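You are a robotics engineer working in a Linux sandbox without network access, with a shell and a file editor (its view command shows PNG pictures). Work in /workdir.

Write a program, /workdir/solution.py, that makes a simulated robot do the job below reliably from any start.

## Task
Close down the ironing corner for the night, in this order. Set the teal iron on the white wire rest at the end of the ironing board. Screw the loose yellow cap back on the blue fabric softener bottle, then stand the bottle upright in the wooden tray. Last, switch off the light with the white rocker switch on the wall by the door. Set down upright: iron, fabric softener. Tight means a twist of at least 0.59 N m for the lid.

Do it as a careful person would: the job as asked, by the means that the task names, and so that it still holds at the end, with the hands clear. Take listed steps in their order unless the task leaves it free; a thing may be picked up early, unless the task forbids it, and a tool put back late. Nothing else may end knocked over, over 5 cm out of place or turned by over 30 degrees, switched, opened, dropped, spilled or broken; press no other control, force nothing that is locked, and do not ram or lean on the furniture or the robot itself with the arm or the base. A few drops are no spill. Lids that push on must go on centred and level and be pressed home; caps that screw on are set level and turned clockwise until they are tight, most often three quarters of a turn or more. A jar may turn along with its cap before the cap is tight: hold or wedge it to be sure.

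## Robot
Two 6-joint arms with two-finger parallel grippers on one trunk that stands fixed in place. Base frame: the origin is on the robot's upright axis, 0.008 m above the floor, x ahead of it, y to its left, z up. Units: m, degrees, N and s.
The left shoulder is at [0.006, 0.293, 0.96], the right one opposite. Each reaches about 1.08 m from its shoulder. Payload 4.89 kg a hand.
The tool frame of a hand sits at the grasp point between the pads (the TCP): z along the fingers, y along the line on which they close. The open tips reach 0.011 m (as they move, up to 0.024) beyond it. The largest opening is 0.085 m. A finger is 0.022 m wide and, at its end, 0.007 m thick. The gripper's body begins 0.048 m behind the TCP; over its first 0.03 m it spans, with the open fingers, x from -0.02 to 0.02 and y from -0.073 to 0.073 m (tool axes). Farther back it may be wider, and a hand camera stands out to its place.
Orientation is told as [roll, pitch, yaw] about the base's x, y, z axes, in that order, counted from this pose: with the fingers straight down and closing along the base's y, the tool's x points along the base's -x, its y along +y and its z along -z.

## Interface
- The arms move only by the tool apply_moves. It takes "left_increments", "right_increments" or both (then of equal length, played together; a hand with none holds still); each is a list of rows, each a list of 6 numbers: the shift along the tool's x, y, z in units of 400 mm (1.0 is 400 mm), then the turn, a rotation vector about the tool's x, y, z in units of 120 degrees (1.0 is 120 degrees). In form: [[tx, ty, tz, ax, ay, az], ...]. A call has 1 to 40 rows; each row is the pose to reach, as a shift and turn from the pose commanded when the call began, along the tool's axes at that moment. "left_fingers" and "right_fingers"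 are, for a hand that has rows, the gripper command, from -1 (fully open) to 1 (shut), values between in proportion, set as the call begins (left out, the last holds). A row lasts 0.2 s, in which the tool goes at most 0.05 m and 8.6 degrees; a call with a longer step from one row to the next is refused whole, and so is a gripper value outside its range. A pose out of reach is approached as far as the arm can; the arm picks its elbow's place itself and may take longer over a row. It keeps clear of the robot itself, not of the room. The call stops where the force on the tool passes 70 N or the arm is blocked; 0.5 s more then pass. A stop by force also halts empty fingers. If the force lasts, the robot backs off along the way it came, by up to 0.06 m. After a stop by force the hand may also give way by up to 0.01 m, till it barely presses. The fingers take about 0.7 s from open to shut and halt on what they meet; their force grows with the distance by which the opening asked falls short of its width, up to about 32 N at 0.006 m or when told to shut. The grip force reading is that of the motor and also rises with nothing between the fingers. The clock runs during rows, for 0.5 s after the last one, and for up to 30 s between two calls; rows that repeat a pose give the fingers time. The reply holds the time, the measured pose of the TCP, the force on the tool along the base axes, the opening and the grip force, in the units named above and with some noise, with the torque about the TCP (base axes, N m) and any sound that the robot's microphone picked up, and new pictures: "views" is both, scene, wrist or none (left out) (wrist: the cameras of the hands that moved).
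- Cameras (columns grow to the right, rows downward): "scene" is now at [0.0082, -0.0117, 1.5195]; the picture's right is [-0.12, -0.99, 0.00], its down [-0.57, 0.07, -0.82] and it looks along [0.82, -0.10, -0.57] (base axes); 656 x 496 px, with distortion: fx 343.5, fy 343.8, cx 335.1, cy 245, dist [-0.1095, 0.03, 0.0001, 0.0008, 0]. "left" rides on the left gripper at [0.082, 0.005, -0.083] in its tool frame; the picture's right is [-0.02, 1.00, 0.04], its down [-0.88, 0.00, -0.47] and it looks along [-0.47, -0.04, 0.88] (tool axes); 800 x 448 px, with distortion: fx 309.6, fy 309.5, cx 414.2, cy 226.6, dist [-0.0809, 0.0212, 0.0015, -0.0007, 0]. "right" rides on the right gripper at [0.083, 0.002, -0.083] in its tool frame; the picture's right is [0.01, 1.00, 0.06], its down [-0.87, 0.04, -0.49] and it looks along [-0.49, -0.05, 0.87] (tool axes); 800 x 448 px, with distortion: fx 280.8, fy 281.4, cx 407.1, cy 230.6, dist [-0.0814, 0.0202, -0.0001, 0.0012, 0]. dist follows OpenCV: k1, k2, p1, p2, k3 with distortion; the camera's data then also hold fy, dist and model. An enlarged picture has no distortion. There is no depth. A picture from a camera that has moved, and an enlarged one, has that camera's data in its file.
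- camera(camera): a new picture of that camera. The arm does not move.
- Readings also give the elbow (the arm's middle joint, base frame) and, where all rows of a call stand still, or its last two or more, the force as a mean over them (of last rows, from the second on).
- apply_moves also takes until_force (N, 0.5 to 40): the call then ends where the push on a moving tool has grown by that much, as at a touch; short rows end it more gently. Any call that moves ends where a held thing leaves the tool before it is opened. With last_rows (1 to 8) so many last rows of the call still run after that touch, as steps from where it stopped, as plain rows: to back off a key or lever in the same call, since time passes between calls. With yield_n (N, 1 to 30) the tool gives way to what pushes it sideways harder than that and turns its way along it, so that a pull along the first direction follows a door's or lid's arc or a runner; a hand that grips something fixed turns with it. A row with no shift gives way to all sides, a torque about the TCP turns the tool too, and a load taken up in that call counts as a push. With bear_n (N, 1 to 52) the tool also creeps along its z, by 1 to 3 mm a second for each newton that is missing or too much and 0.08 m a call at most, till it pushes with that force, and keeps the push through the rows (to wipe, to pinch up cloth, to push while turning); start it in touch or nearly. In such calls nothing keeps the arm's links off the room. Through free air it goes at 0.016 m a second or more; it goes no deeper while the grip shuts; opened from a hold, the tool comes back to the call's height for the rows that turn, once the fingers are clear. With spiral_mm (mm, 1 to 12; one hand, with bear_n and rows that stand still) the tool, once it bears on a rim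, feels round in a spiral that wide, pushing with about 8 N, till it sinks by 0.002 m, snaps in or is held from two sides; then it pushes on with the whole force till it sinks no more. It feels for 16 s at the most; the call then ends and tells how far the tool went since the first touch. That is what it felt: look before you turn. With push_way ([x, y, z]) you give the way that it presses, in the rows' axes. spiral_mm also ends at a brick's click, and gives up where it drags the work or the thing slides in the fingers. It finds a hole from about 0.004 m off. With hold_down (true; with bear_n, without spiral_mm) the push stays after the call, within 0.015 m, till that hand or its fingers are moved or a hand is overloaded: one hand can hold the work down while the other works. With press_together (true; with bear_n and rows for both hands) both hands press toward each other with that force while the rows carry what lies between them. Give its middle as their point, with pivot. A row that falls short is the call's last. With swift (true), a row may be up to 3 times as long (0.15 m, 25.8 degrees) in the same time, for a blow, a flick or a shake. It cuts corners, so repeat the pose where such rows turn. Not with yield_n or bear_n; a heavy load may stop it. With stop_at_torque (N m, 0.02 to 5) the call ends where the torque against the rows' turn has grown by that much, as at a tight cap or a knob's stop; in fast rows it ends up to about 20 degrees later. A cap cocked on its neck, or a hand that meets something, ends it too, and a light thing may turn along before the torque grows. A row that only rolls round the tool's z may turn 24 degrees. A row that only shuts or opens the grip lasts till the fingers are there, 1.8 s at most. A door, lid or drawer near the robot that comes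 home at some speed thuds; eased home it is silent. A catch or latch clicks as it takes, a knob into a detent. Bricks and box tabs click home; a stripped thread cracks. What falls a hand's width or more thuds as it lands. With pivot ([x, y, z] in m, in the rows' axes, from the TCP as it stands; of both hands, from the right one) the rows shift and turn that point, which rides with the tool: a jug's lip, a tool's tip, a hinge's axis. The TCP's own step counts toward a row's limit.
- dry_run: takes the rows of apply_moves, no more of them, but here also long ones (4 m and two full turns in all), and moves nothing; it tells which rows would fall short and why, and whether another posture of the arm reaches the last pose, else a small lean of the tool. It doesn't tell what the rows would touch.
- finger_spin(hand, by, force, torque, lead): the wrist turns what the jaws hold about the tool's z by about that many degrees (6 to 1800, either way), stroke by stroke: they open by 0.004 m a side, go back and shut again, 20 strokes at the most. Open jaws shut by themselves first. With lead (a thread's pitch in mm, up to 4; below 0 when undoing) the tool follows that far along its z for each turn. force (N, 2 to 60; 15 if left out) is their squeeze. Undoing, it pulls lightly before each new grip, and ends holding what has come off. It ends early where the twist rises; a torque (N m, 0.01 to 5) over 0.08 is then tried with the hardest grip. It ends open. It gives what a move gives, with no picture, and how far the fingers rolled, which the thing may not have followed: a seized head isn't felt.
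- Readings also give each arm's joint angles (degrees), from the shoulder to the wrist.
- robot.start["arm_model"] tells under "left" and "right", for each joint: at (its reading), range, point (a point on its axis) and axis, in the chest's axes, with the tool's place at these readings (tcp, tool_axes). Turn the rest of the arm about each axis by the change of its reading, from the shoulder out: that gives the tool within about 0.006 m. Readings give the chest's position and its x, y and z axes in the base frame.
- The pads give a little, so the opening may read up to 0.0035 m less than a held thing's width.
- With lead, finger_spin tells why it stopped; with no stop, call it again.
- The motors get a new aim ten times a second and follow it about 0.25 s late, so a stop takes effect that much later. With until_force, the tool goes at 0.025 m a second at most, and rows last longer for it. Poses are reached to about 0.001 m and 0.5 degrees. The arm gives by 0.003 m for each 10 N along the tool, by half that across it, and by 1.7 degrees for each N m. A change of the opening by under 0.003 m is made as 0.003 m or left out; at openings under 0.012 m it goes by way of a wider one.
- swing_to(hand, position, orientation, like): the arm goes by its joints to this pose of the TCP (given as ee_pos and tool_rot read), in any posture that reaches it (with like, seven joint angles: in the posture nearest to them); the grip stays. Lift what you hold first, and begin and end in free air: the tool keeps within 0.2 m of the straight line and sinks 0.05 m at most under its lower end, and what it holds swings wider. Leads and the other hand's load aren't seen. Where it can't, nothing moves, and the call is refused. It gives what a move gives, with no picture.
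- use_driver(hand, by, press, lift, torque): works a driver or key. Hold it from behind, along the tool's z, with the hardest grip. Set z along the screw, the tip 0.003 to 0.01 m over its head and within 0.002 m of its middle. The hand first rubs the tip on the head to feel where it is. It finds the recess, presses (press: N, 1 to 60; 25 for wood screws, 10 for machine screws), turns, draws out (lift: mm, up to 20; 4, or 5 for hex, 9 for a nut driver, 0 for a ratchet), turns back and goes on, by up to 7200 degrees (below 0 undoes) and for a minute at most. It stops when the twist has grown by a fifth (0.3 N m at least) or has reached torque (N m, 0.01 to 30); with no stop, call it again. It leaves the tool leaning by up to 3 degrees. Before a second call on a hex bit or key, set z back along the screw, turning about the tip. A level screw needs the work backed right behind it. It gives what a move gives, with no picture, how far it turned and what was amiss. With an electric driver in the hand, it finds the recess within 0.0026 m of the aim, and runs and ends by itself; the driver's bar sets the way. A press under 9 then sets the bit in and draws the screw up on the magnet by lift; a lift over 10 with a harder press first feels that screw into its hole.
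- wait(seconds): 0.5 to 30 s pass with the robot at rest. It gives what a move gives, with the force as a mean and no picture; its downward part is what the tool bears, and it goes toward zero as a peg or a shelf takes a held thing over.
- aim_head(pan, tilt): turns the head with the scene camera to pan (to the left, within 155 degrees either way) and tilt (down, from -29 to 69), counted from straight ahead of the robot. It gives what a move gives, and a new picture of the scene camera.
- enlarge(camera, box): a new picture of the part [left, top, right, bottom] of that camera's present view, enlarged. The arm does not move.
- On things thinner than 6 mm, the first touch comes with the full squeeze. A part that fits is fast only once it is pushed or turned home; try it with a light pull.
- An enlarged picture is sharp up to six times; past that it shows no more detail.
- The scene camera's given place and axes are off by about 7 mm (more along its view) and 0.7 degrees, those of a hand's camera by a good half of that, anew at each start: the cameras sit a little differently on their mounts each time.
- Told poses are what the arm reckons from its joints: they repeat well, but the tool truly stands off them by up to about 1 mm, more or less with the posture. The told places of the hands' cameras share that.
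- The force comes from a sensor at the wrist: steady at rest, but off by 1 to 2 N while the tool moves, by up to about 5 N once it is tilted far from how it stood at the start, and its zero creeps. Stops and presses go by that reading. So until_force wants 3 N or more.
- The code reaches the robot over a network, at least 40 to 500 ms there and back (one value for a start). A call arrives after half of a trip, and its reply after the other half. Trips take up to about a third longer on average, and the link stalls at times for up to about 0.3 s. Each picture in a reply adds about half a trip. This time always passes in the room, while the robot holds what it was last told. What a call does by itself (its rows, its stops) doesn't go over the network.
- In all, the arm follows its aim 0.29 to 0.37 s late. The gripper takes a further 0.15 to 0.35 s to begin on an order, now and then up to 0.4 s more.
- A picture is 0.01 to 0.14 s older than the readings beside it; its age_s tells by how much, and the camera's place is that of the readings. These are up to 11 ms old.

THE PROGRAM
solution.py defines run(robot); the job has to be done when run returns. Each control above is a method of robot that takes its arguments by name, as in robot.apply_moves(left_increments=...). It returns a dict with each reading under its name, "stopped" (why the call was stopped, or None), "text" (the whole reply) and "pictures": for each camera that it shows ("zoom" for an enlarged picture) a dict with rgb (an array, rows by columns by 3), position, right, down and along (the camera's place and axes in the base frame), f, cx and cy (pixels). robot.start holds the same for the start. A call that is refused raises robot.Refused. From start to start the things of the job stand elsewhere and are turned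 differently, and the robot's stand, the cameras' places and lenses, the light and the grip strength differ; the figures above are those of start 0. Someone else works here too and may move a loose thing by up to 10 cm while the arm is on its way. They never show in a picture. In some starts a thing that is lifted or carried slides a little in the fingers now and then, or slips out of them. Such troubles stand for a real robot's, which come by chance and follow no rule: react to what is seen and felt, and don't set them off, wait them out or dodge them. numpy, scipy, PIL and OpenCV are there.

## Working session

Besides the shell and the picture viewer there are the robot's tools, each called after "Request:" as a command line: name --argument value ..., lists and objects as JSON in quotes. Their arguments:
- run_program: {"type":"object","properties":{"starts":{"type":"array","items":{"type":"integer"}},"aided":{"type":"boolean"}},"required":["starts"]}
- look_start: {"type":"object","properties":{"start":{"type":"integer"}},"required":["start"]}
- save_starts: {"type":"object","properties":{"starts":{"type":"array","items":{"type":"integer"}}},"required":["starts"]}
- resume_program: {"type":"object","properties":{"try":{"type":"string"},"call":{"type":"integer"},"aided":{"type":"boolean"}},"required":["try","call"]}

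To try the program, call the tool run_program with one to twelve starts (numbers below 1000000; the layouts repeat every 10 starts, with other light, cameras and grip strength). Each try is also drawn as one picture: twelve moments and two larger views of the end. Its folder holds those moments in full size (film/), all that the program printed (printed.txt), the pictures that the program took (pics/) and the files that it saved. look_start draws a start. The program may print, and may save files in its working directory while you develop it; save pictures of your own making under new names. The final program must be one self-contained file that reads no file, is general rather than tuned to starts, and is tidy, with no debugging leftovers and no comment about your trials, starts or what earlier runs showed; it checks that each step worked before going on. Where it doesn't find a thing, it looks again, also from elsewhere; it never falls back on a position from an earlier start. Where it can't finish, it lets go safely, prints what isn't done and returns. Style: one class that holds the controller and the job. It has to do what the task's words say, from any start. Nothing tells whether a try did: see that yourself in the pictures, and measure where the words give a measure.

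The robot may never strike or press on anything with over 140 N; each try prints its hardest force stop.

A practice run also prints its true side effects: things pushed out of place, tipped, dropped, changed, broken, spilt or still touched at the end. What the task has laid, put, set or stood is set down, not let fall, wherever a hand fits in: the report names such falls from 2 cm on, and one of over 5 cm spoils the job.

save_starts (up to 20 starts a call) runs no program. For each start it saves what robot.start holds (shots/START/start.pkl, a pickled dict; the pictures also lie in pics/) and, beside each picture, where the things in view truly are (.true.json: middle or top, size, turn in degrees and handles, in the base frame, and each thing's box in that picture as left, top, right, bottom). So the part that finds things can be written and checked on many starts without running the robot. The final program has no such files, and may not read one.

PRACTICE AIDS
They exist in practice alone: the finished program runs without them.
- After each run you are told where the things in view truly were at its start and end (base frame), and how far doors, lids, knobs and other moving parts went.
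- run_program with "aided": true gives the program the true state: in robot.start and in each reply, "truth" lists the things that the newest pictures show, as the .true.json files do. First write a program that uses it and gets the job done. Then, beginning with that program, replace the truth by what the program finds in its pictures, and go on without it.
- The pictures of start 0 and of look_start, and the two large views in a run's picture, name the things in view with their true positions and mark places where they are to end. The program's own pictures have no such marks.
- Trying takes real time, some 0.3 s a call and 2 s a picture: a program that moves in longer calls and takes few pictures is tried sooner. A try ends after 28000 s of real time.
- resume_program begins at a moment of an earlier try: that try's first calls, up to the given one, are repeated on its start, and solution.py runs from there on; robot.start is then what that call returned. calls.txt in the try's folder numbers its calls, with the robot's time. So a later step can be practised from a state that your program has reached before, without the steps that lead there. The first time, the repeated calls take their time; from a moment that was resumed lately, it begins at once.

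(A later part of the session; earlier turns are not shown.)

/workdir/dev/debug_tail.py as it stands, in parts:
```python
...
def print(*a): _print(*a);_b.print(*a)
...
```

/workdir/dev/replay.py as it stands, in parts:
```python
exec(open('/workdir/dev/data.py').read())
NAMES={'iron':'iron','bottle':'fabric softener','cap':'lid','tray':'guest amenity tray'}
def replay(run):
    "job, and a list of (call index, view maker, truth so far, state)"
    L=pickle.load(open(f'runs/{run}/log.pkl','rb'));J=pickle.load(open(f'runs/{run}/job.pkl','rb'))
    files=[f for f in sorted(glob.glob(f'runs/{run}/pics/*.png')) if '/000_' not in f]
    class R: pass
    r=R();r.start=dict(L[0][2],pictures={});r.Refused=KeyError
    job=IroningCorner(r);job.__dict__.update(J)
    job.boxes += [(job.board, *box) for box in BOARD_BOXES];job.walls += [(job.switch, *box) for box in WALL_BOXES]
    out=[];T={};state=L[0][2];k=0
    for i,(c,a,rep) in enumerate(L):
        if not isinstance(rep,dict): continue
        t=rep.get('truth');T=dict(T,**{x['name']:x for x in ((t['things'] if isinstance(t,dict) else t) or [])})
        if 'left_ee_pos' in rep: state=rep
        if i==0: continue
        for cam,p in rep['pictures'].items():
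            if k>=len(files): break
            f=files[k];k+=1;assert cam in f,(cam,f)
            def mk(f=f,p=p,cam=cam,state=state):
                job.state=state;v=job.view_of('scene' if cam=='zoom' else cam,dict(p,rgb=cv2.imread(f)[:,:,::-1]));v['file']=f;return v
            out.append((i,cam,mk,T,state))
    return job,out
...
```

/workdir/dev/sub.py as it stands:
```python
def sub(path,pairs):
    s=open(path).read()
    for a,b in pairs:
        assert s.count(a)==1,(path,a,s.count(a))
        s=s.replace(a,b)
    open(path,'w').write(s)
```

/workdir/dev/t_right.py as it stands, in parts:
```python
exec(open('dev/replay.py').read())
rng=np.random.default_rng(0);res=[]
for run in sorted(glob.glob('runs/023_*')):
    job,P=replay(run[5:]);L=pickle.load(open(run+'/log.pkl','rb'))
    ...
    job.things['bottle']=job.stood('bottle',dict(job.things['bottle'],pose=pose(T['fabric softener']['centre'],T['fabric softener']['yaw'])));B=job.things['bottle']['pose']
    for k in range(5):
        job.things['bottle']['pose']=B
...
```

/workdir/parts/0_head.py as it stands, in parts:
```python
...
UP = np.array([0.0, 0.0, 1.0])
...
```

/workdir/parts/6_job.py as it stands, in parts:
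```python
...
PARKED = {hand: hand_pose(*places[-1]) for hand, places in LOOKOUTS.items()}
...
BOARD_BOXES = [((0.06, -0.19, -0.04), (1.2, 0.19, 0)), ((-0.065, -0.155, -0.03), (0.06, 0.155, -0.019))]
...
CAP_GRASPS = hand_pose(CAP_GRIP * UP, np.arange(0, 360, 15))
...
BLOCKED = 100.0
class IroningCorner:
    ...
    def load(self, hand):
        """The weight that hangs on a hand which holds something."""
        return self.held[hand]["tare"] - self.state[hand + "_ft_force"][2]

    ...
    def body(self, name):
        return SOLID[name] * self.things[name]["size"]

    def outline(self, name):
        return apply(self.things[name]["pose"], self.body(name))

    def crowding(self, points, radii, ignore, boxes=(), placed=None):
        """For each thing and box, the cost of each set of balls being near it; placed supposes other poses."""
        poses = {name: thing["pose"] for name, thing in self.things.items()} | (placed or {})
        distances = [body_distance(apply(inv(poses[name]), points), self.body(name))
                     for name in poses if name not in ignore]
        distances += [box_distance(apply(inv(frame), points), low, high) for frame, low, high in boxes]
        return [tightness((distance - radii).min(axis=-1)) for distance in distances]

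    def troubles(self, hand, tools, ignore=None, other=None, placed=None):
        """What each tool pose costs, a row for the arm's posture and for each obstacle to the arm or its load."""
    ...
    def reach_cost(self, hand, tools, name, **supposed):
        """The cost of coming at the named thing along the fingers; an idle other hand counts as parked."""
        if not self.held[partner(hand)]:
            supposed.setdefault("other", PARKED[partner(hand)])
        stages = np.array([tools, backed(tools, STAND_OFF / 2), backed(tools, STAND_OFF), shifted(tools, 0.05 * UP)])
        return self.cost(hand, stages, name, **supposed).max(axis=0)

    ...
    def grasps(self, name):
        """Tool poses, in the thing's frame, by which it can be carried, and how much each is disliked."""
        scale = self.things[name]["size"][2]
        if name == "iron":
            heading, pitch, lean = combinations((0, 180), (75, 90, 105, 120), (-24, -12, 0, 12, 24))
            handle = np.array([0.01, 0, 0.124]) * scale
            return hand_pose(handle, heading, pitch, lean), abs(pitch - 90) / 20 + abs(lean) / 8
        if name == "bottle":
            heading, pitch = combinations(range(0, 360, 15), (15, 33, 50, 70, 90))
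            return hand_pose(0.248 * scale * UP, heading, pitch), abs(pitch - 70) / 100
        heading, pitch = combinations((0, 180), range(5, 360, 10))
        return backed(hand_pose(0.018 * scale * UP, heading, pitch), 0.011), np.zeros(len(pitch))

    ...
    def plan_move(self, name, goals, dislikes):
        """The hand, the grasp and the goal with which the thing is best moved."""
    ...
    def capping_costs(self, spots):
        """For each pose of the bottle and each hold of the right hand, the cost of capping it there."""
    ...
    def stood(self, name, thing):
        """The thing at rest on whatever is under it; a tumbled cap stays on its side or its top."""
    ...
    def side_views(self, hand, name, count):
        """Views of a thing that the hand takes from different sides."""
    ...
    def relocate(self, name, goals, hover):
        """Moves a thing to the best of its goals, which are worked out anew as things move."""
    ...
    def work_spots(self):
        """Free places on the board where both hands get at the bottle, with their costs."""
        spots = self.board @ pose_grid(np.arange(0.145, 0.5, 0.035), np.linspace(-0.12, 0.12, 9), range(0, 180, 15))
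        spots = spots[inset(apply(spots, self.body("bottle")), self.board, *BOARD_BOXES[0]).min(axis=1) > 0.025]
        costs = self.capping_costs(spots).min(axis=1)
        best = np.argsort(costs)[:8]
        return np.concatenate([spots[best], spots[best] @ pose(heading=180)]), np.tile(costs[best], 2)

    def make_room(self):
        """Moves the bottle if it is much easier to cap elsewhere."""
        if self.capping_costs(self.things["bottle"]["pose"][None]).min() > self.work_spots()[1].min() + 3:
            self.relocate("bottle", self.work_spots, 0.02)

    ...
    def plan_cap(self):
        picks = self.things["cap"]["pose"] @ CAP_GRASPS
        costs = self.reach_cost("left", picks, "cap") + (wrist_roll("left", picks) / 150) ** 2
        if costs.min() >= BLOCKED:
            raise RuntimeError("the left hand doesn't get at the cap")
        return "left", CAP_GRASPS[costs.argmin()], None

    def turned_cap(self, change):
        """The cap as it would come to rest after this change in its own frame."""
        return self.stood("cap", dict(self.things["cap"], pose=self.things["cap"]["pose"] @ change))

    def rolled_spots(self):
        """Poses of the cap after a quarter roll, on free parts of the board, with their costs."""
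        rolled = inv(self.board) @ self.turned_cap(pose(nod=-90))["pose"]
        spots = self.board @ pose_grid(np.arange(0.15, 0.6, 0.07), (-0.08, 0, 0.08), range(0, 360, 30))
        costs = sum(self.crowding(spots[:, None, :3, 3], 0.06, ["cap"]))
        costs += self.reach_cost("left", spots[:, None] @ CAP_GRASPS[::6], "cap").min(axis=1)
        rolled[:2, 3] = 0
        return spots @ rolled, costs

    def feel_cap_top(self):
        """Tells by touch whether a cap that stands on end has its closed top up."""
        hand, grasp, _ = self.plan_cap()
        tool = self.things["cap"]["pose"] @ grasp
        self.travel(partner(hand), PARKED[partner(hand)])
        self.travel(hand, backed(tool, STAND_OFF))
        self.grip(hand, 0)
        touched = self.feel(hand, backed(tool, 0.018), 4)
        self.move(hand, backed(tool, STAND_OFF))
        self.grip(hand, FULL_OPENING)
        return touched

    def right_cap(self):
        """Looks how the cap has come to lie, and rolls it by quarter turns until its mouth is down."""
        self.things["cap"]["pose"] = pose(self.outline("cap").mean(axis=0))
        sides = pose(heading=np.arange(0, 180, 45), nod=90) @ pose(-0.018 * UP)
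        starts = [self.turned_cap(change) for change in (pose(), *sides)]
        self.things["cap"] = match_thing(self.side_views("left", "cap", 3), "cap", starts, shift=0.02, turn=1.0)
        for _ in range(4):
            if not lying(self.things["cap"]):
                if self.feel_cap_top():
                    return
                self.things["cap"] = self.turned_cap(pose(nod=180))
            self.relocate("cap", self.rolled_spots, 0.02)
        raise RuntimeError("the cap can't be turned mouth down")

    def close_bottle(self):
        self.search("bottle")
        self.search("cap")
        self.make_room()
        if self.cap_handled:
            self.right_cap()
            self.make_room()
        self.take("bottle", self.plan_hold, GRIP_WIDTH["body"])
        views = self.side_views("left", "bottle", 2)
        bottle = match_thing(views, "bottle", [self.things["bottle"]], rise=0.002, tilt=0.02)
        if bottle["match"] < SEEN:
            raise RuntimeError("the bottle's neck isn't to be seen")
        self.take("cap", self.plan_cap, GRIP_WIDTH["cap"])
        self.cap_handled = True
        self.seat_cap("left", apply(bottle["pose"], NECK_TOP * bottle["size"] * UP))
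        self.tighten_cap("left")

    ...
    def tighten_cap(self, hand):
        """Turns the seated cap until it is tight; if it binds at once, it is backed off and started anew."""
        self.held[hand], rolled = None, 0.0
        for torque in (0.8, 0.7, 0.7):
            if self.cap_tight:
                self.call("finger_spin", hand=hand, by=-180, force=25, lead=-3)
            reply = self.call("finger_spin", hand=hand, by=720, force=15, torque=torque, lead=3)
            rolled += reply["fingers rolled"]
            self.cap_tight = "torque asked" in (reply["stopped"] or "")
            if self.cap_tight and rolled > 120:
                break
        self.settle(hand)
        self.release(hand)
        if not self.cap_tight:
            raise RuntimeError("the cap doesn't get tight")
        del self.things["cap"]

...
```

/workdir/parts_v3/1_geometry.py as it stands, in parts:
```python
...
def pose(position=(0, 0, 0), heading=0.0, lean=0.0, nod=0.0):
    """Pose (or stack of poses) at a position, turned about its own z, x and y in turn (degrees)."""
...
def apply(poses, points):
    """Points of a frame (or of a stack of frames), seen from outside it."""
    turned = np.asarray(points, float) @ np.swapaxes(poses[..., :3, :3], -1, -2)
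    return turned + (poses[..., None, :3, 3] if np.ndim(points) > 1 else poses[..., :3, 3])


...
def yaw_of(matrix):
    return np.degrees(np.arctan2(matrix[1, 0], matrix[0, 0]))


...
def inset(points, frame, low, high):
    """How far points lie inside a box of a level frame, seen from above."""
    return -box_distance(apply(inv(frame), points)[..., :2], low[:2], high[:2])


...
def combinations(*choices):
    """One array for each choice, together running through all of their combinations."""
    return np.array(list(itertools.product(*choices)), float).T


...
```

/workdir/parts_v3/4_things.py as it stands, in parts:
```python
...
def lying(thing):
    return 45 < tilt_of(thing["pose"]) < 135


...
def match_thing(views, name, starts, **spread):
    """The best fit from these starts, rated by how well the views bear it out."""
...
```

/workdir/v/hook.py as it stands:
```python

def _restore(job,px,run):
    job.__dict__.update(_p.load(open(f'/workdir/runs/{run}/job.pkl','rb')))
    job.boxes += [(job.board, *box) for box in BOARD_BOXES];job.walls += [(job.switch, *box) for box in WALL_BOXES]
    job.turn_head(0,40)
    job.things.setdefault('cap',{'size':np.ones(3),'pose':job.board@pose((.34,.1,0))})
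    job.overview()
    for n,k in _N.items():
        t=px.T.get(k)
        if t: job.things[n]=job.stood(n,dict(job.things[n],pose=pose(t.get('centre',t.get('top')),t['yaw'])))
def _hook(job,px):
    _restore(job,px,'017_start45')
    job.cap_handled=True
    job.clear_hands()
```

```bash
cd /workdir && cat /tmp/bash_jobs.1000/38b52aa85750/stdout | tail -5; top -bn1 | head -12; kill -- -$(cat /tmp/bash_jobs.1000/38b52aa85750/pid); sed -i "s#runs/023_\*#runs/023_start51#; s/range(5)/range(1)/" dev/t_right.py; python3 -m cProfile -s cumtime dev/t_right.py | head -40
```

```text
runs/023_start37 [0.21 0.06 0.  ] no hand can bring the bottle to its place
runs/023_start50 [0.24 0.17 0.  ] l--llllll ['moved']
runs/023_start50 [0.34 0.01 0.  ] l-lll--l- []
runs/023_start50 [0.35 0.05 0.  ] l-llll-l- []
runs/023_start50 [0.27 0.16 0.  ] -lllll--- []
top - 01:50:19 up 10:25,  0 users,  load average: 1.26, 1.12, 0.63
Tasks: 83 total, 2 running, 81 sleep, 0 d-sleep, 0 stopped, 0 zombie
%Cpu(s): 55.0 us,  7.5 sy,  0.0 ni, 35.0 id,  0.0 wa,  0.0 hi,  0.0 si,  2.5 st 
MiB Mem :   3984.7 total,   3307.6 free,    672.4 used,    234.0 buff/cache     
MiB Swap:      0.0 total,      0.0 free,      0.0 used.   3312.3 avail Mem 

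  PID USER      PR  NI    VIRT    RES    SHR S  %CPU  %MEM     TIME+ COMMAND
 7619 agent     20   0  796720 377516  52976 R 123.6   9.3  11:21.82 python3.13
    1 root      10 -10   66308  13944  10036 S   0.0   0.3   1:54.66 process_a+
    2 root      20   0       0      0      0 S   0.0   0.0   0:00.01 kthreadd
    3 root      20   0       0      0      0 S   0.0   0.0   0:00.00 pool_work+
    4 root       0 -20       0      0      0 I   0.0   0.0   0:00.00 kworker/R+
runs/023_start51 [0.37 0.06 0.  ] --llllll- ['moved']
[0. 0. 1. 1. 1. 1. 1. 1. 0.]
         4298916 function calls (4281182 primitive calls) in 53.609 seconds

   Ordered by: cumulative time

   ncalls  tottime  percall  cumtime  percall filename:lineno(function)
    530/1    0.023    0.000   53.610   53.610 {built-in method builtins.exec}
        1    0.004    0.004   53.610   53.610 t_right.py:1(<module>)
     1943    0.043    0.000   51.999    0.027 <string>:706(cost)
     1943    5.336    0.003   51.942    0.027 <string>:690(troubles)
      996    0.010    0.000   50.522    0.051 <string>:710(reach_cost)
       10    0.010    0.001   45.520    4.552 <string>:776(plan_move)
       20    0.010    0.000   45.187    2.259 <string>:769(goal_costs)
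     1976    0.512    0.000   29.853    0.015 <string>:682(crowding)
   149436   16.078    0.000   16.078    0.000 {method 'reduce' of 'numpy.ufunc' objects}
    19612    9.189    0.000   13.894    0.001 <string>:93(box_distance)
     5908    3.134    0.001   11.544    0.002 <string>:105(body_distance)
    33252    0.017    0.000   10.712    0.000 {method 'min' of 'numpy.ndarray' objects}
    33252    0.009    0.000   10.695    0.000 _methods.py:45(_amin)
        2    0.001    0.001    6.625    3.312 <string>:1045(work_spots)
        3    0.019    0.006    6.611    2.204 <string>:787(capping_costs)
    23568    5.867    0.000    5.918    0.000 <string>:55(apply)
     1943    0.008    0.000    5.230    0.003 distance.py:2793(cdist)
     1943    5.218    0.003    5.218    0.003 {built-in method scipy.spatial._distance_pybind.cdist_euclidean}
    39296    0.021    0.000    4.359    0.000 {method 'max' of 'numpy.ndarray' objects}
    39296    0.012    0.000    4.338    0.000 _methods.py:41(_amax)
     3886    0.321    0.000    3.191    0.001 <string>:670(balls)
    33530    1.662    0.000    2.478    0.000 _linalg.py:2623(norm)
     3946    0.709    0.000    2.209    0.001 <string>:133(arm_posture)
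    19612    1.468    0.000    1.468    0.000 {built-in method numpy.ascontiguousarray}
       72    0.003    0.000    1.423    0.020 __init__.py:1(<module>)
        9    0.001    0.000    0.835    0.093 <string>:1075(rolled_spots)
    11838    0.206    0.000    0.598    0.000 numeric.py:1556(cross)
        1    0.000    0.000    0.583    0.583 <string>:1(<module>)
     3886    0.428    0.000    0.569    0.000 <string>:161(link_balls)
    648/7    0.003    0.000    0.558    0.080 <frozen importlib._bootstrap>:1349(_find_and_load)
    646/7    0.002    0.000    0.557    0.080 <frozen importlib._bootstrap>:1304(_find_and_load_unlocked)
    619/7    0.002    0.000    0.556    0.079 <frozen importlib._bootstrap>:911(_load_unlocked)
    506/7    0.001    0.000    0.556    0.079 <frozen importlib._bootstrap_external>:1017(exec_module)
```

```bash
cd /workdir && cat > v/t5.py <<'E'
exec(open('dev/replay.py').read())
for run in ['runs/023_start37','runs/023_start50','runs/023_start54']:
    job,P=replay(run[5:]);L=pickle.load(open(run+'/log.pkl','rb'))
    spin=[i for i,(c,k,r) in enumerate(L) if c=='finger_spin'][0];T=[T for i,c,mk,T,s in P if i<spin][-1]
    job.state=P[11][4];job.aim=dict(PARKED)
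    job.things['bottle']=job.stood('bottle',dict(job.things['bottle'],pose=pose(T['fabric softener']['centre'],T['fabric softener']['yaw'])));B=job.things['bottle']['pose']
    print(run,job.board[:3,3],yaw_of(job.board),'bottle',apply(inv(job.board),B[:3,3]),'tray',apply(inv(job.board),job.things['tray']['pose'][:3,3]),'cap',apply(inv(job.board),T['lid']['centre']))
    for y in (0.14,0.08,0.02):
        row=[]
        for x in (0.22,0.26,0.30,0.34):
            job.things['cap']={'size':np.ones(3),'pose':job.board@pose((x,y,0))}
            s,c=job.work_spots();row.append(f"{c.min():6.1f} {apply(inv(job.board),s[0][:3,3])[:2]}")
        print(y,*row,flush=True)
E
time python3 v/t5.py
```

```text
runs/023_start37 [0.58 0.06 0.88] 50.93060940621523 bottle [0.15 0.12 0.  ] tray [ 0.6  -0.06  0.  ] cap [0.34 0.1  0.02]
0.14   14.2 [0.32 0.03]   15.7 [0.36 0.  ]   15.8 [0.36 0.  ]   13.8 [0.18 0.12]
0.08   24.3 [ 0.32 -0.03]  126.0 [ 0.25 -0.06]   23.0 [0.18 0.06]   16.3 [0.15 0.12]
0.02  168.4 [0.36 0.  ]  132.4 [ 0.18 -0.09]  125.3 [0.15 0.12]   16.0 [0.15 0.12]
runs/023_start50 [ 0.53 -0.14  0.87] 45.74647968543605 bottle [0.14 0.12 0.  ] tray [0.66 0.06 0.  ] cap [0.34 0.1  0.02]
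0.14    9.5 [0.49 0.12]    8.2 [0.14 0.06]    5.8 [0.14 0.12]    5.8 [0.14 0.12]
0.08   24.3 [ 0.14 -0.03]   12.3 [0.14 0.09]    7.0 [0.14 0.09]    5.8 [0.14 0.12]
0.02  146.4 [0.14 0.06]   15.4 [0.14 0.  ]    8.9 [0.14 0.06]    5.8 [0.14 0.12]
runs/023_start54 [ 0.54 -0.06  0.87] 50.167996939143386 bottle [ 0.18 -0.06  0.  ] tray [ 0.53 -0.08  0.  ] cap [0.34 0.1  0.02]
0.14    5.8 [0.43 0.06]    5.9 [0.43 0.06]    7.4 [0.46 0.06]   11.8 [0.46 0.06]
0.08    9.0 [0.43 0.06]   10.5 [0.46 0.06]   11.8 [ 0.18 -0.06]   11.8 [ 0.18 -0.06]
0.02   25.8 [ 0.14 -0.06]   16.7 [ 0.18 -0.06]   12.0 [ 0.18 -0.06]   11.8 [ 0.18 -0.06]
real	1m3.427s
user	1m7.220s
sys	0m6.151s
```

```bash
cd /workdir && cat > v/e.py <<'E'
import sys,re;sys.path.insert(0,'dev')
from sub import sub
s=open('parts/6_job.py').read()
a=s.index('    def turned_cap');b=s.index('    def feel_cap_top')
s=s[:a]+'''    def laid_cap(self, heading, nod):
        """The cap at rest about its present middle, with this heading on the board and this nod."""
        turn = pose(self.outline("cap").mean(axis=0), yaw_of(self.board) + heading, nod=nod)
        return self.stood("cap", dict(self.things["cap"], pose=turn @ pose(-self.body("cap").mean(axis=0))))

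    def cap_spots(self, nod):
        """Poses of the cap with this nod on free parts of the board, with their costs."""
        x, y, heading = combinations((0.34, 0.4, 0.46), (-0.08, 0.01, 0.1), range(-90, 270, 45))
        spots = self.board @ pose(np.column_stack([x, y, 0 * x]), heading)
        costs = sum(self.crowding(spots[:, None, :3, 3], 0.05, ["cap"])) + abs(heading - 90) / 10 * (nod == 90)
        return spots @ pose((self.laid_cap(0, nod)["pose"] - self.board)[2, 3] * UP, nod=nod), costs

'''+s[b:]
a=s.index('    def right_cap');b=s.index('    def close_bottle')
s=s[:a]+'''    def right_cap(self):
        """Looks how the cap has come to lie, and rolls it by quarter turns until its mouth is down."""
        starts = [self.laid_cap(*turn) for turn in ((0, 0), (22, 90), (67, 90), (112, 90), (157, 90))]
        self.things["cap"] = match_thing(self.side_views("left", "cap", 3), "cap", starts, shift=0.02, turn=0.5)
        for _ in range(4):
            if lying(self.things["cap"]):
                self.relocate("cap", lambda: self.cap_spots(0), 0.02)
            elif self.feel_cap_top():
                return
            else:
                self.things["cap"] = self.laid_cap(90, 180)
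                self.relocate("cap", lambda: self.cap_spots(90), 0.02)
        raise RuntimeError("the cap can't be turned mouth down")

'''+s[b:]
open('parts/6_job.py','w').write(s)
sub('parts/6_job.py',[
('combinations((0, 180), range(5, 360, 10))','combinations(range(0, 360, 45), range(25, 360, 30))'),
('''        """Moves the bottle if it is much easier to cap elsewhere."""
        if self.capping_costs(self.things["bottle"]["pose"][None]).min() > self.work_spots()[1].min() + 3:
''','''        """Moves the cap if it is in the way, and the bottle if it is much easier to cap elsewhere."""
        lowest = self.work_spots()[1].min()
        if lowest >= BLOCKED:
            self.relocate("cap", lambda: self.cap_spots(0), 0.02)
            lowest = self.work_spots()[1].min()
        if self.capping_costs(self.things["bottle"]["pose"][None]).min() > lowest + 3:
'''),
('''        self.make_room()
        if self.cap_handled:
            self.right_cap()
            self.make_room()
''','''        if self.cap_handled:
            self.right_cap()
        self.make_room()
'''),
])
E
python3 v/e.py; cat > dev/t_right.py <<'E'
exec(open('dev/replay.py').read())
rng=np.random.default_rng(0);res=[]
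for run in sorted(glob.glob('runs/023_start5*'))[int(sys.argv[1])::2]:
    job,P=replay(run[5:]);L=pickle.load(open(run+'/log.pkl','rb'))
    spin=[i for i,(c,k,r) in enumerate(L) if c=='finger_spin'][0];T=[T for i,c,mk,T,s in P if i<spin][-1]
    job.state=P[11][4];job.aim=dict(PARKED)
    job.things['bottle']=job.stood('bottle',dict(job.things['bottle'],pose=pose(T['fabric softener']['centre'],T['fabric softener']['yaw'])));B=job.things['bottle']['pose']
    for k in range(4):
        while True:
            s=rng.random();p=s*np.array(T['lid']['centre'])+(1-s)*B[:3,3]+rng.normal(0,.04,3)
            job.things['cap']=job.stood('cap',{'size':np.ones(3),'pose':pose(p)});p=job.things['cap']['pose'][:3,3]
            if inset(p,job.board,*BOARD_BOXES[0])>.02 and sum(job.crowding(job.outline('cap'),0,['cap']))<BLOCKED: break
        r=[f"top {job.reach_cost('left',job.things['cap']['pose']@CAP_GRASPS,'cap').min():.0f}"];c0=job.things['cap']
        for nod,hd,to in ((0,0,0),(90,rng.random()*180,0),(180,90,90)):
            job.things['cap']=c0;job.things['cap']=job.laid_cap(hd,nod)
            try:
                h,g,goal=job.plan_move('cap',*job.cap_spots(to));o=h[0]
                if to: job.things['cap']=dict(c0,pose=goal);o+=job.plan_move('cap',*job.cap_spots(0))[0][0]
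                r.append(o)
            except RuntimeError as e: r.append(f'-{hd:.0f}')
        print(run,apply(inv(job.board),B[:3,3])[:2],apply(inv(job.board),p)[:2],*r,flush=True)
E
export OMP_NUM_THREADS=1 OPENBLAS_NUM_THREADS=1; time (python3 dev/t_right.py 0 > v/r0.txt & python3 dev/t_right.py 1 > v/r1.txt; wait); cat v/r0.txt v/r1.txt
```

```text
runs/023_start50 [0.14 0.12] [0.28 0.13] top 4 l -146 ll
runs/023_start50 [0.14 0.12] [0.39 0.09] top 3 l l ll
runs/023_start50 [0.14 0.12] [0.24 0.04] top 152 l -131 -90
runs/023_start50 [0.14 0.12] [0.26 0.15] top 6 l l ll
runs/023_start52 [ 0.42 -0.03] [0.35 0.03] top 113 l l ll
runs/023_start52 [ 0.42 -0.03] [0.34 0.08] top 3 l l ll
runs/023_start52 [ 0.42 -0.03] [0.37 0.01] top 132 l l ll
runs/023_start52 [ 0.42 -0.03] [0.41 0.09] top 4 l l ll
runs/023_start54 [ 0.18 -0.06] [0.28 0.05] top 3 l l ll
runs/023_start54 [ 0.18 -0.06] [0.28 0.03] top 4 l l ll
runs/023_start54 [ 0.18 -0.06] [ 0.26 -0.01] top 115 l l ll
runs/023_start54 [ 0.18 -0.06] [0.27 0.02] top 7 l -170 ll
runs/023_start56 [0.14 0.12] [0.36 0.08] top 3 l -95 ll
runs/023_start56 [0.14 0.12] [0.26 0.08] top 118 l -168 -90
runs/023_start56 [0.14 0.12] [0.21 0.16] top 126 l l ll
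runs/023_start56 [0.14 0.12] [0.24 0.05] top 144 r -132 -90
runs/023_start58 [ 0.18 -0.09] [ 0.27 -0.  ] top 5 l l ll
runs/023_start58 [ 0.18 -0.09] [ 0.26 -0.03] top 117 l l ll
runs/023_start58 [ 0.18 -0.09] [ 0.29 -0.03] top 6 l l ll
runs/023_start58 [ 0.18 -0.09] [0.23 0.  ] top 9 l l ll
runs/023_start51 [ 0.39 -0.06] [0.37 0.06] top 4 l l ll
runs/023_start51 [ 0.39 -0.06] [0.41 0.07] top 3 l l ll
runs/023_start51 [ 0.39 -0.06] [0.28 0.01] top 5 l l ll
runs/023_start51 [ 0.39 -0.06] [0.41 0.05] top 6 l l ll
runs/023_start53 [ 0.22 -0.  ] [0.29 0.08] top 12 l l -90
runs/023_start53 [ 0.22 -0.  ] [0.32 0.02] top 113 l -160 -90
runs/023_start53 [ 0.22 -0.  ] [0.35 0.03] top 5 l -142 -90
runs/023_start53 [ 0.22 -0.  ] [0.29 0.04] top 123 l -170 -90
runs/023_start55 [0.15 0.12] [0.36 0.08] top 3 l l ll
runs/023_start55 [0.15 0.12] [0.26 0.08] top 119 l -168 -90
runs/023_start55 [0.15 0.12] [0.21 0.16] top 120 l l ll
runs/023_start55 [0.15 0.12] [0.24 0.05] top 152 l -132 -90
runs/023_start57 [0.15 0.12] [0.26 0.08] top 145 l -136 -90
runs/023_start57 [0.15 0.12] [0.24 0.07] top 177 l l -90
runs/023_start57 [0.15 0.12] [0.27 0.1 ] top 127 l l -90
runs/023_start57 [0.15 0.12] [0.25 0.14] top 12 l -173 ll
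runs/023_start59 [0.18 0.12] [0.22 0.01] top 211 r -26 -90
runs/023_start59 [0.18 0.12] [0.27 0.11] top 123 l -75 -90
runs/023_start59 [0.18 0.12] [0.29 0.08] top 134 l -117 -90
runs/023_start59 [0.18 0.12] [0.32 0.09] top 10 l l ll
real	1m59.334s
user	3m20.124s
sys	0m22.521s
```

```bash
cd /workdir && cat > v/e.py <<'E'
import sys,re;sys.path.insert(0,'dev')
from sub import sub
sub('parts/6_job.py',[
('''        costs = sum(self.crowding(spots[:, None, :3, 3], 0.05, ["cap"])) + abs(heading - 90) / 10 * (nod == 90)
        return spots @ pose((self.laid_cap(0, nod)["pose"] - self.board)[2, 3] * UP, nod=nod), costs
''','''        costs = sum(self.crowding(spots[:, None, :3, 3], 0.045, ["cap"])) + abs(heading - 90) / 10 * (nod == 90)
        costs += 1.5 / norm((spots - self.things["bottle"]["pose"])[:, :2, 3], axis=1)
        return spots @ pose((self.laid_cap(0, nod)["pose"] - self.board)[2, 3] * UP, nod=nod), costs

    def move_cap(self, nod):
        self.relocate("cap", lambda: self.cap_spots(nod), 0.02)
'''),
('''        """Looks how the cap has come to lie, and rolls it by quarter turns until its mouth is down."""
''','''        """Looks how the cap has come to lie, takes it into the open and rolls it until its mouth is down."""
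'''),
('''        for _ in range(4):
            if lying(self.things["cap"]):
                self.relocate("cap", lambda: self.cap_spots(0), 0.02)
''','''        self.move_cap(90 if lying(self.things["cap"]) else 0)
        for _ in range(4):
            if lying(self.things["cap"]):
                self.move_cap(0)
'''),
('self.relocate("cap", lambda: self.cap_spots(90), 0.02)','self.move_cap(90)'),
('            self.relocate("cap", lambda: self.cap_spots(0), 0.02)','            self.move_cap(0)'),
])
s=open('dev/t_right.py').read()
a=s.index('        r=[f"top');b=s.index('        print(run,')
s=s[:a]+'''        r=[];c0=job.things['cap']
        def mv(n):
            h,g,goal=job.plan_move('cap',*job.cap_spots(n));job.things['cap']=dict(c0,pose=goal);r.append(h[0])
        hd=rng.random()*180;job.things['cap']=job.laid_cap(hd,90)
        try:
            mv(90);mv(0);job.plan_cap();r.append('top');job.things['cap']=job.laid_cap(90,180);mv(90);mv(0);job.plan_cap();r.append(f'{job.work_spots()[1].min():.0f}')
        except RuntimeError as e: r.append(f'-{hd:.0f}')
        r.append(apply(inv(job.board),job.things['cap']['pose'][:3,3]))
'''+s[b:]
open('dev/t_right.py','w').write(s)
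E
python3 v/e.py; export OMP_NUM_THREADS=1 OPENBLAS_NUM_THREADS=1; time (python3 dev/t_right.py 0 > v/r0.txt & python3 dev/t_right.py 1 > v/r1.txt; wait); cat v/r0.txt v/r1.txt
```

```text
runs/023_start50 [0.14 0.12] [0.28 0.13] l l -146 [ 0.46 -0.08  0.  ]
runs/023_start50 [0.14 0.12] [0.39 0.09] l l -168 [ 0.46 -0.08  0.  ]
runs/023_start50 [0.14 0.12] [0.24 0.04] l l -131 [ 0.46 -0.08  0.  ]
runs/023_start50 [0.14 0.12] [0.26 0.15] l l -116 [ 0.46 -0.08  0.  ]
runs/023_start52 [ 0.42 -0.03] [0.35 0.03] l l top l l 6 [0.34 0.1  0.  ]
runs/023_start52 [ 0.42 -0.03] [0.34 0.08] l l top l l 6 [0.34 0.1  0.  ]
runs/023_start52 [ 0.42 -0.03] [0.37 0.01] l l top l l 6 [0.34 0.1  0.  ]
runs/023_start52 [ 0.42 -0.03] [0.41 0.09] l l top l l 6 [0.34 0.1  0.  ]
runs/023_start54 [ 0.18 -0.06] [0.28 0.05] l l top l l 12 [0.46 0.1  0.  ]
runs/023_start54 [ 0.18 -0.06] [0.28 0.03] l l top l l 12 [0.46 0.1  0.  ]
runs/023_start54 [ 0.18 -0.06] [ 0.26 -0.01] l l top l l 12 [0.46 0.1  0.  ]
runs/023_start54 [ 0.18 -0.06] [0.27 0.02] l l top l l 12 [0.46 0.1  0.  ]
runs/023_start56 [0.14 0.12] [0.36 0.08] -95 [0.36 0.05 0.02]
runs/023_start56 [0.14 0.12] [0.26 0.08] l l top l l 6 [0.34 0.1  0.  ]
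runs/023_start56 [0.14 0.12] [0.21 0.16] l l -48 [ 0.4  -0.08  0.  ]
runs/023_start56 [0.14 0.12] [0.24 0.05] r l top l l 6 [0.34 0.1  0.  ]
runs/023_start58 [ 0.18 -0.09] [ 0.27 -0.  ] l l top l l 9 [0.46 0.1  0.  ]
runs/023_start58 [ 0.18 -0.09] [ 0.26 -0.03] l l top l l 9 [0.46 0.1  0.  ]
runs/023_start58 [ 0.18 -0.09] [ 0.29 -0.03] l l top l l 9 [0.46 0.1  0.  ]
runs/023_start58 [ 0.18 -0.09] [0.23 0.  ] l l top l l 9 [0.46 0.1  0.  ]
runs/023_start51 [ 0.39 -0.06] [0.37 0.06] l l top l l 11 [0.46 0.1  0.  ]
runs/023_start51 [ 0.39 -0.06] [0.41 0.07] l l top l l 11 [0.46 0.1  0.  ]
runs/023_start51 [ 0.39 -0.06] [0.28 0.01] l l top l l 11 [0.46 0.1  0.  ]
runs/023_start51 [ 0.39 -0.06] [0.41 0.05] l l top l l 11 [0.46 0.1  0.  ]
runs/023_start53 [ 0.22 -0.  ] [0.29 0.08] l l top l l 13 [0.4 0.1 0. ]
runs/023_start53 [ 0.22 -0.  ] [0.32 0.02] -160 [0.34 0.01 0.02]
runs/023_start53 [ 0.22 -0.  ] [0.35 0.03] l l top l l 13 [0.4 0.1 0. ]
runs/023_start53 [ 0.22 -0.  ] [0.29 0.04] l l top l l 13 [0.4 0.1 0. ]
runs/023_start55 [0.15 0.12] [0.36 0.08] l l top l l 8 [ 0.46 -0.08  0.  ]
runs/023_start55 [0.15 0.12] [0.26 0.08] l l top l l 8 [ 0.46 -0.08  0.  ]
runs/023_start55 [0.15 0.12] [0.21 0.16] l l top l l 8 [ 0.46 -0.08  0.  ]
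runs/023_start55 [0.15 0.12] [0.24 0.05] -132 [0.26 0.03 0.02]
runs/023_start57 [0.15 0.12] [0.26 0.08] -136 [0.27 0.06 0.02]
runs/023_start57 [0.15 0.12] [0.24 0.07] l l top l l 12 [0.46 0.1  0.  ]
runs/023_start57 [0.15 0.12] [0.27 0.1 ] l l top l l 12 [0.46 0.1  0.  ]
runs/023_start57 [0.15 0.12] [0.25 0.14] l l top l l 12 [0.46 0.1  0.  ]
runs/023_start59 [0.18 0.12] [0.22 0.01] r l top l l 8 [0.46 0.1  0.  ]
runs/023_start59 [0.18 0.12] [0.27 0.11] -75 [0.26 0.09 0.02]
runs/023_start59 [0.18 0.12] [0.29 0.08] -117 [0.3  0.06 0.02]
runs/023_start59 [0.18 0.12] [0.32 0.09] l l top l l 8 [0.46 0.1  0.  ]
real	2m13.411s
user	3m55.173s
sys	0m23.922s
```

```bash
cd /workdir && cat > v/t6.py <<'E'
exec(open('dev/replay.py').read())
for run,xy,hd in (('runs/023_start56',(.36,.08),95),('runs/023_start59',(.29,.08),117)):
    job,P=replay(run[5:]);L=pickle.load(open(run+'/log.pkl','rb'))
    spin=[i for i,(c,k,r) in enumerate(L) if c=='finger_spin'][0];T=[T for i,c,mk,T,s in P if i<spin][-1]
    job.state=P[11][4];job.aim=dict(PARKED)
    job.things['bottle']=job.stood('bottle',dict(job.things['bottle'],pose=pose(T['fabric softener']['centre'],T['fabric softener']['yaw'])))
    job.things['cap']={'size':np.ones(3),'pose':job.board@pose((*xy,0))};job.things['cap']=job.laid_cap(hd,90)
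    print({n:apply(inv(job.board),t['pose'][:3,3]) for n,t in job.things.items()})
    g,_=job.grasps('cap');picks=job.things['cap']['pose']@g;c=job.reach_cost('left',picks,'cap');print(c.reshape(8,12).round())
    for i in np.argsort(c)[:4]: print(i//12*45,25+i%12*30,job.troubles('left',picks[i:i+1],'cap').T.round())
    print(job.cap_spots(90)[1].reshape(9,8).round())
E
python3 v/t6.py
```

```text
{'iron': array([-0.01,  0.  , -0.02]), 'bottle': array([0.14, 0.12, 0.  ]), 'tray': array([0.54, 0.07, 0.  ]), 'cap': array([0.36, 0.06, 0.02])}
[[111.  11. 259. 323. 360. 422. 438. 502. 430. 391. 116. 113.]
 [232. 230. 147. 284. 297. 301. 333. 489. 422. 373. 361. 252.]
 [308. 397. 224. 246. 304. 847. 753. 387. 402. 402. 435. 481.]
 [376. 407. 253. 125. 127. 300. 242. 227. 390. 586. 505. 473.]
 [367. 293. 218. 127. 111. 112. 114. 222. 397. 631. 409. 431.]
 [327. 313. 251. 131. 128. 244. 363. 354. 384. 446. 381. 299.]
 [566. 356. 240. 248. 387. 481. 435. 414. 414. 378. 696. 882.]
 [268. 123. 143. 284. 310. 451. 534. 551. 416. 339. 122. 407.]]
0 55 [[0. 0. 0. 9. 0. 2. 0. 0. 0. 0. 0. 0.]]
180 145 [[  0.   0.   0. 109.   0.   2.   0.   0.   0.   0.   0.   0.]]
0 25 [[  0.   0.   0. 110.   0.   2.   0.   0.   0.   0.   0.   0.]]
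180 175 [[  0.   0.   0. 111.   0.   1.   0.   0.   0.   0.   0.   0.]]
[[ 23.  19.  14.  10.   5.  10.  14.  19.]
 [ 25.  20.  16.  11.   7.  11.  16.  20.]
 [ 27.  22.  18.  13.   9.  13.  18.  22.]
 [ 23.  18.  14.   9.   5.   9.  14.  18.]
 [141. 137. 132. 128. 123. 128. 132. 137.]
 [150. 145. 141. 136. 132. 136. 141. 145.]
 [142. 137. 133. 128. 124. 128. 133. 137.]
 [191. 187. 182. 178. 173. 178. 182. 187.]
 [191. 187. 182. 178. 173. 178. 182. 187.]]
{'iron': array([-0.01, -0.  , -0.02]), 'bottle': array([0.18, 0.12, 0.  ]), 'tray': array([ 0.58, -0.1 ,  0.  ]), 'cap': array([0.3 , 0.06, 0.02])}
[[264. 270. 427. 441. 418. 321. 314. 647. 510. 278. 105. 231.]
 [222. 232. 383. 471. 594. 488. 601. 627. 499. 262. 119. 118.]
 [248. 247. 376. 432. 895. 897. 572. 544. 482. 483. 442. 155.]
 [328. 406. 382. 319. 343. 311. 235. 228. 466. 541. 531. 188.]
 [434. 435. 448. 288. 162. 124.  10. 110. 469. 698. 320. 225.]
 [504. 494. 413. 268. 122. 118. 119. 122. 464. 678. 698. 372.]
 [981. 569. 451. 358. 250. 145. 163. 481. 503. 518. 434. 832.]
 [404. 319. 426. 348. 294. 188. 446. 565. 492. 366. 247. 282.]]
180 205 [[0. 0. 8. 0. 0. 2. 0. 0. 0. 0. 0. 0.]]
0 325 [[103.   0.   0.   0.   0.   2.   0.   0.   0.   0.   0.   0.]]
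180 235 [[0. 0. 0. 0. 0. 2. 0. 0. 0. 0. 0. 0.]]
225 175 [[  0.   0.   0.   0.   0. 118.   0.   0.   0.   0.   0.   0.]]
[[ 24.  19.  15.  10.   6.  10.  15.  19.]
 [ 26.  21.  17.  12.   8.  12.  17.  21.]
 [ 27.  23.  18.  14.   9.  14.  18.  23.]
 [ 23.  19.  14.  10.   5.  10.  14.  19.]
 [ 24.  20.  15.  11.   6.  11.  15.  20.]
 [ 25.  20.  16.  11.   7.  11.  16.  20.]
 [144. 140. 135. 131. 126. 131. 135. 140.]
 [145. 140. 136. 131. 127. 131. 136. 140.]
 [ 23.  19.  14.  10.   5.  10.  14.  19.]]
```

```bash
cd /workdir && cat > v/e.py <<'E'
import sys,re;sys.path.insert(0,'dev')
from sub import sub
sub('parts/6_job.py',[
('combinations((0.34, 0.4, 0.46), (-0.08, 0.01, 0.1), range(-90, 270, 45))','combinations((0.28, 0.34, 0.4, 0.46), (-0.08, 0.01, 0.1), range(-90, 270, 30))'),
('''        costs += 1.5 /''','''        costs += self.reach_cost("left", spots[:, None] @ CAP_GRASPS[::6], "cap").min(axis=1)
        costs += 1.5 /'''),
])
E
python3 v/e.py; export OMP_NUM_THREADS=1 OPENBLAS_NUM_THREADS=1; time (python3 dev/t_right.py 0 > v/r0.txt & python3 dev/t_right.py 1 > v/r1.txt; wait); cat v/r0.txt v/r1.txt | grep -v "top l l"; dev/build.sh v/hook.py
```

```text
runs/023_start56 [0.14 0.12] [0.36 0.08] -95 [0.36 0.05 0.02]
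runs/023_start56 [0.14 0.12] [0.26 0.08] l l top l -168 [ 0.34 -0.08  0.02]
runs/023_start56 [0.14 0.12] [0.21 0.16] l l top l -48 [ 0.34 -0.08  0.02]
runs/023_start56 [0.14 0.12] [0.24 0.05] r l top l -132 [ 0.34 -0.08  0.02]
runs/023_start53 [ 0.22 -0.  ] [0.32 0.02] -160 [0.34 0.01 0.02]
runs/023_start55 [0.15 0.12] [0.24 0.05] -132 [0.26 0.03 0.02]
runs/023_start57 [0.15 0.12] [0.26 0.08] -136 [0.27 0.06 0.02]
runs/023_start59 [0.18 0.12] [0.27 0.11] -75 [0.26 0.09 0.02]
runs/023_start59 [0.18 0.12] [0.29 0.08] -117 [0.3  0.06 0.02]
1320 solution.py
real	5m6.649s
user	7m40.093s
sys	1m33.797s
```

Request:
resume_program --try "018_start45" --call 194 --aided true

```text
start 45: the program ran to its end; ended at 863 s after 271 calls; force stops 0; side effects: fabric softener/cap was dropped, not set down; picture: runs/026_start45/film.png
truly, at the start (base frame, m): iron middle [0.583, -0.01, 0.95], turned -36.0 degrees; ironing board iron rest top [0.482, -0.126, 0.856], turned 43.0 degrees; fabric softener middle [0.799, -0.041, 1.006], turned 38.0 degrees; guest amenity tray top [0.961, 0.38, 0.881], turned -21.0 degrees; laundry light switch middle [0.667, -0.36, 1.196], turned to 12.0 degrees (shut -12.0, open 12.0)
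truly, at the end (base frame, m): iron middle [0.473, -0.129, 0.932], turned -47.0 degrees; fabric softener middle [0.959, 0.374, 1.012], turned 8.0 degrees; laundry light switch middle [0.667, -0.36, 1.195], turned to -12.0 degrees (shut -12.0, open 12.0)
truly, parts that move: laundry light switch turns from -12 (shut) to 12 (open) degrees: 12 at the start, -12 to 12 on the way, -12 at the end; iron heat dial turns from 0 (shut) to 270 (open) degrees: 0 at the start, 0 to 0 on the way, 0 at the end
The ironing corner is closed down.
cpu 30 calls 271 pictures 80
```

```bash
cd /workdir; grep -v -E "^      #[0-9]+ " runs/026_start45/debug.txt | cut -c1-200 | grep -v until_force | head -90
```

```text
   # 5 339.7 right {'right_fingers': -1.0} [0.5043, 0.0475, 1.021] F [3.1, -2.1, 3.6] w 0.0852  
 > close_bottle [] call 10
 > right_cap [] call 12
 > side_views ['left', 'cap'] call 12
 > take ['cap'] call 27
      plan cap left grasp [-129.    0.  175.] goal [ 0.46  -0.08   0.024] 90 3.6s
   # 44 413.9 left {'left_fingers': 1.0} [0.6551, 0.1484, 0.9109] F [0.8, 0.2, -0.4] w 0.0492  
 > lift ['left'] call 44
      TRUE lid [0.655, 0.146, 0.905] -> [0.655, 0.146, 0.925] yaw 27.0 27.0 tilt 48
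      TRUE lid [0.655, 0.146, 0.925] -> [0.861, 0.14, 0.925] yaw 27.0 77.0 tilt 48
 > set_down ['left'] call 49
      TRUE lid [0.861, 0.14, 0.925] -> [0.861, 0.14, 0.905] yaw 77.0 77.0 tilt 48
      TRUE lid [0.861, 0.14, 0.905] -> [0.876, 0.112, 0.905] yaw 77.0 5.0 tilt 114
   # 52 426.2 left {'left_fingers': -1.0} [0.859, 0.1423, 0.9106] F [0.3, -0.1, -0.5] w 0.0852  
 > take ['cap'] call 56
      plan cap left grasp [  87.    0. -125.] goal [ 0.46 -0.08  0.  ] 0 3.3s
   # 72 461.7 left {'left_fingers': 1.0} [0.8696, 0.1195, 0.906] F [-1.9, 1.5, -1.5] w 0.0492  
 > lift ['left'] call 72
      TRUE lid [0.876, 0.112, 0.904] -> [0.876, 0.112, 0.924] yaw 5.0 5.0 tilt 114
      TRUE lid [0.876, 0.112, 0.924] -> [0.868, 0.116, 0.918] yaw 5.0 -62.0 tilt 159
      TRUE lid [0.868, 0.116, 0.918] -> [0.869, 0.126, 0.916] yaw -62.0 -104.0 tilt 156
      TRUE lid [0.869, 0.126, 0.916] -> [0.869, 0.126, 0.912] yaw -104.0 -104.0 tilt 156
 > set_down ['left'] call 79
      TRUE lid [0.869, 0.126, 0.913] -> [0.869, 0.126, 0.901] yaw -104.0 -105.0 tilt 156
      TRUE lid [0.869, 0.126, 0.901] -> [0.875, 0.132, 0.893] yaw -105.0 -107.0 tilt 180
   # 82 479.8 left {'left_fingers': -1.0} [0.8672, 0.1248, 0.9112] F [-2.0, -1.9, -1.5] w 0.0852  
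   # 88 490.1 left {'left_fingers': 1.0} [0.8745, 0.1323, 1.0018] F [0.2, -0.1, -0.7] w 0.0  
   # 91 499.3 left {'left_fingers': -1.0} [0.8752, 0.1327, 1.0017] F [-0.1, -0.2, -1.1] w 0.0852  
 > take ['cap'] call 91
      plan cap left grasp [  90.   -0. -125.] goal [0.4   0.1   0.024] 90 3.7s
   # 107 531.0 left {'left_fingers': 1.0} [0.8691, 0.1385, 0.9004] F [-2.9, 1.3, -1.6] w 0.0496  
 > lift ['left'] call 107
      TRUE lid [0.875, 0.132, 0.893] -> [0.875, 0.132, 0.912] yaw -108.0 -108.0 tilt 180
      TRUE lid [0.875, 0.132, 0.912] -> [0.875, 0.132, 0.94] yaw -108.0 -108.0 tilt 180
      TRUE lid [0.875, 0.132, 0.94] -> [0.692, 0.233, 0.937] yaw -108.0 -137.0 tilt 90
      TRUE lid [0.692, 0.233, 0.937] -> [0.692, 0.233, 0.919] yaw -137.0 -137.0 tilt 90
 > set_down ['left'] call 114
      TRUE lid [0.692, 0.233, 0.919] -> [0.692, 0.233, 0.899] yaw -137.0 -137.0 tilt 90
   # 117 546.9 left {'left_fingers': -1.0} [0.6975, 0.2276, 0.9086] F [2.0, -1.0, 0.5] w 0.0852  
 > take ['cap'] call 121
      plan cap left grasp [  89.    0. -125.] goal [ 0.46 -0.08  0.  ] 0 3.8s
   # 135 575.2 left {'left_fingers': 1.0} [0.6875, 0.2403, 0.9067] F [-2.6, 1.4, -1.8] w 0.0496  
 > lift ['left'] call 135
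      TRUE lid [0.694, 0.234, 0.899] -> [0.694, 0.234, 0.919] yaw -138.0 -138.0 tilt 90
      TRUE lid [0.694, 0.234, 0.919] -> [0.694, 0.234, 0.946] yaw -138.0 -138.0 tilt 90
      TRUE lid [0.694, 0.234, 0.946] -> [0.777, 0.182, 0.943] yaw -138.0 159.0 tilt 44
      TRUE lid [0.777, 0.182, 0.943] -> [0.874, 0.13, 0.946] yaw 159.0 108.0 tilt 1
      TRUE lid [0.874, 0.13, 0.946] -> [0.874, 0.13, 0.916] yaw 108.0 108.0 tilt 1
 > set_down ['left'] call 146
      TRUE lid [0.874, 0.13, 0.916] -> [0.874, 0.13, 0.893] yaw 108.0 108.0 tilt 1
   # 149 597.6 left {'left_fingers': -1.0} [0.8683, 0.1247, 0.9017] F [-2.3, -1.6, -1.8] w 0.0852  
   # 155 608.2 left {'left_fingers': 1.0} [0.8712, 0.1286, 1.0021] F [0.4, -0.3, -0.9] w 0.0  
   # 159 617.8 left {'left_fingers': -1.0} [0.8709, 0.1287, 1.0016] F [0.0, -0.3, -0.9] w 0.0852  
 > take ['bottle'] call 159
   # 177 652.3 right {'right_fingers': 1.0} [0.5047, 0.0468, 1.0216] F [1.8, -2.6, 4.9] w 0.0636  
 > side_views ['left', 'bottle'] call 177
 > take ['cap'] call 186
   # 201 689.8 left {'left_fingers': 1.0} [0.8739, 0.1303, 0.902] F [0.6, -0.1, -0.8] w 0.0492  
 > seat_cap ['left'] call 201
      TRUE lid [0.874, 0.131, 0.893] -> [0.874, 0.13, 0.94] yaw 108.0 108.0 tilt 0
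      TRUE lid [0.874, 0.13, 0.94] -> [0.802, 0.092, 1.064] yaw 108.0 101.0 tilt 0
      TRUE lid [0.802, 0.092, 1.064] -> [0.521, 0.056, 1.179] yaw 101.0 95.0 tilt 0
      TRUE lid [0.521, 0.056, 1.179] -> [0.521, 0.056, 1.156] yaw 95.0 95.0 tilt 0
      TRUE lid [0.521, 0.056, 1.156] -> [0.52, 0.054, 1.126] yaw 95.0 95.0 tilt 0
   # 207 712.5 left {'bear_n': 10, 'spiral_mm': 6} [0.5202, 0.0536, 1.1353] F [1.2, -0.5, 0.1] w 0.0492 stopped in row 5 (left hand): it sank and bears again, or is held from two sides; the commanded 
   # 209 716.5 left {'bear_n': 10} [0.5203, 0.0535, 1.1353] F [1.6, -0.1, 9.4] w 0.0492  
 > tighten_cap ['left'] call 210
   # 211 746.2 left {'hand': 'left', 'by': 720, 'force': 15, 'torque': 0.8, 'lead': 3} [0.5192, 0.0523, 1.1335] F [0.7, -0.4, -0.8] w 0.0732 the twist at the wrist rose to the torque asked for {'finge
   # 213 749.0 left {'left_fingers': -1.0} [0.5193, 0.0524, 1.1335] F [0.7, -0.2, -1.1] w 0.0852  
   # 217 757.6 right {'right_fingers': -1.0} [0.5044, 0.0474, 1.0214] F [2.5, -1.7, 3.5] w 0.0852  
 > stow_bottle [] call 222
 > take ['bottle'] call 224
      plan bottle left grasp [-50.   0. 140.] goal [0.689 0.041 0.006] -36 1.1s
   # 239 790.8 left {'left_fingers': 1.0} [0.5178, 0.0532, 1.1253] F [-3.4, -0.5, -2.3] w 0.0496  
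 > lift ['left'] call 239
      TRUE fabric softener [0.519, 0.053, 1.006] -> [0.519, 0.053, 1.025] yaw 24.0 24.0 tilt 0
      TRUE fabric softener [0.519, 0.053, 1.026] -> [0.519, 0.053, 1.053] yaw 24.0 24.0 tilt 0
      TRUE fabric softener [0.519, 0.053, 1.053] -> [0.739, 0.213, 1.053] yaw 24.0 16.0 tilt 0
      TRUE fabric softener [0.739, 0.213, 1.053] -> [0.96, 0.374, 1.054] yaw 16.0 8.0 tilt 0
 > set_down ['left'] call 247
      TRUE fabric softener [0.959, 0.373, 1.054] -> [0.959, 0.374, 1.012] yaw 8.0 8.0 tilt 0
   # 250 828.0 left {'left_fingers': -1.0} [0.9577, 0.3737, 1.1314] F [-2.5, -0.4, -2.1] w 0.0852  
 > switch_off [] call 258
   # 260 842.0 right {'right_fingers': 1.0} [0.3192, -0.2209, 1.4592] F [0.4, 0.2, 1.3] w 0.0  
   # 269 857.6 right {'right_fingers': -1.0} [0.5894, -0.289, 1.189] F [1.3, -0.2, 3.8] w 0.0852  
The ironing corner is closed down.
cpu 30 calls 271 pictures 80
```

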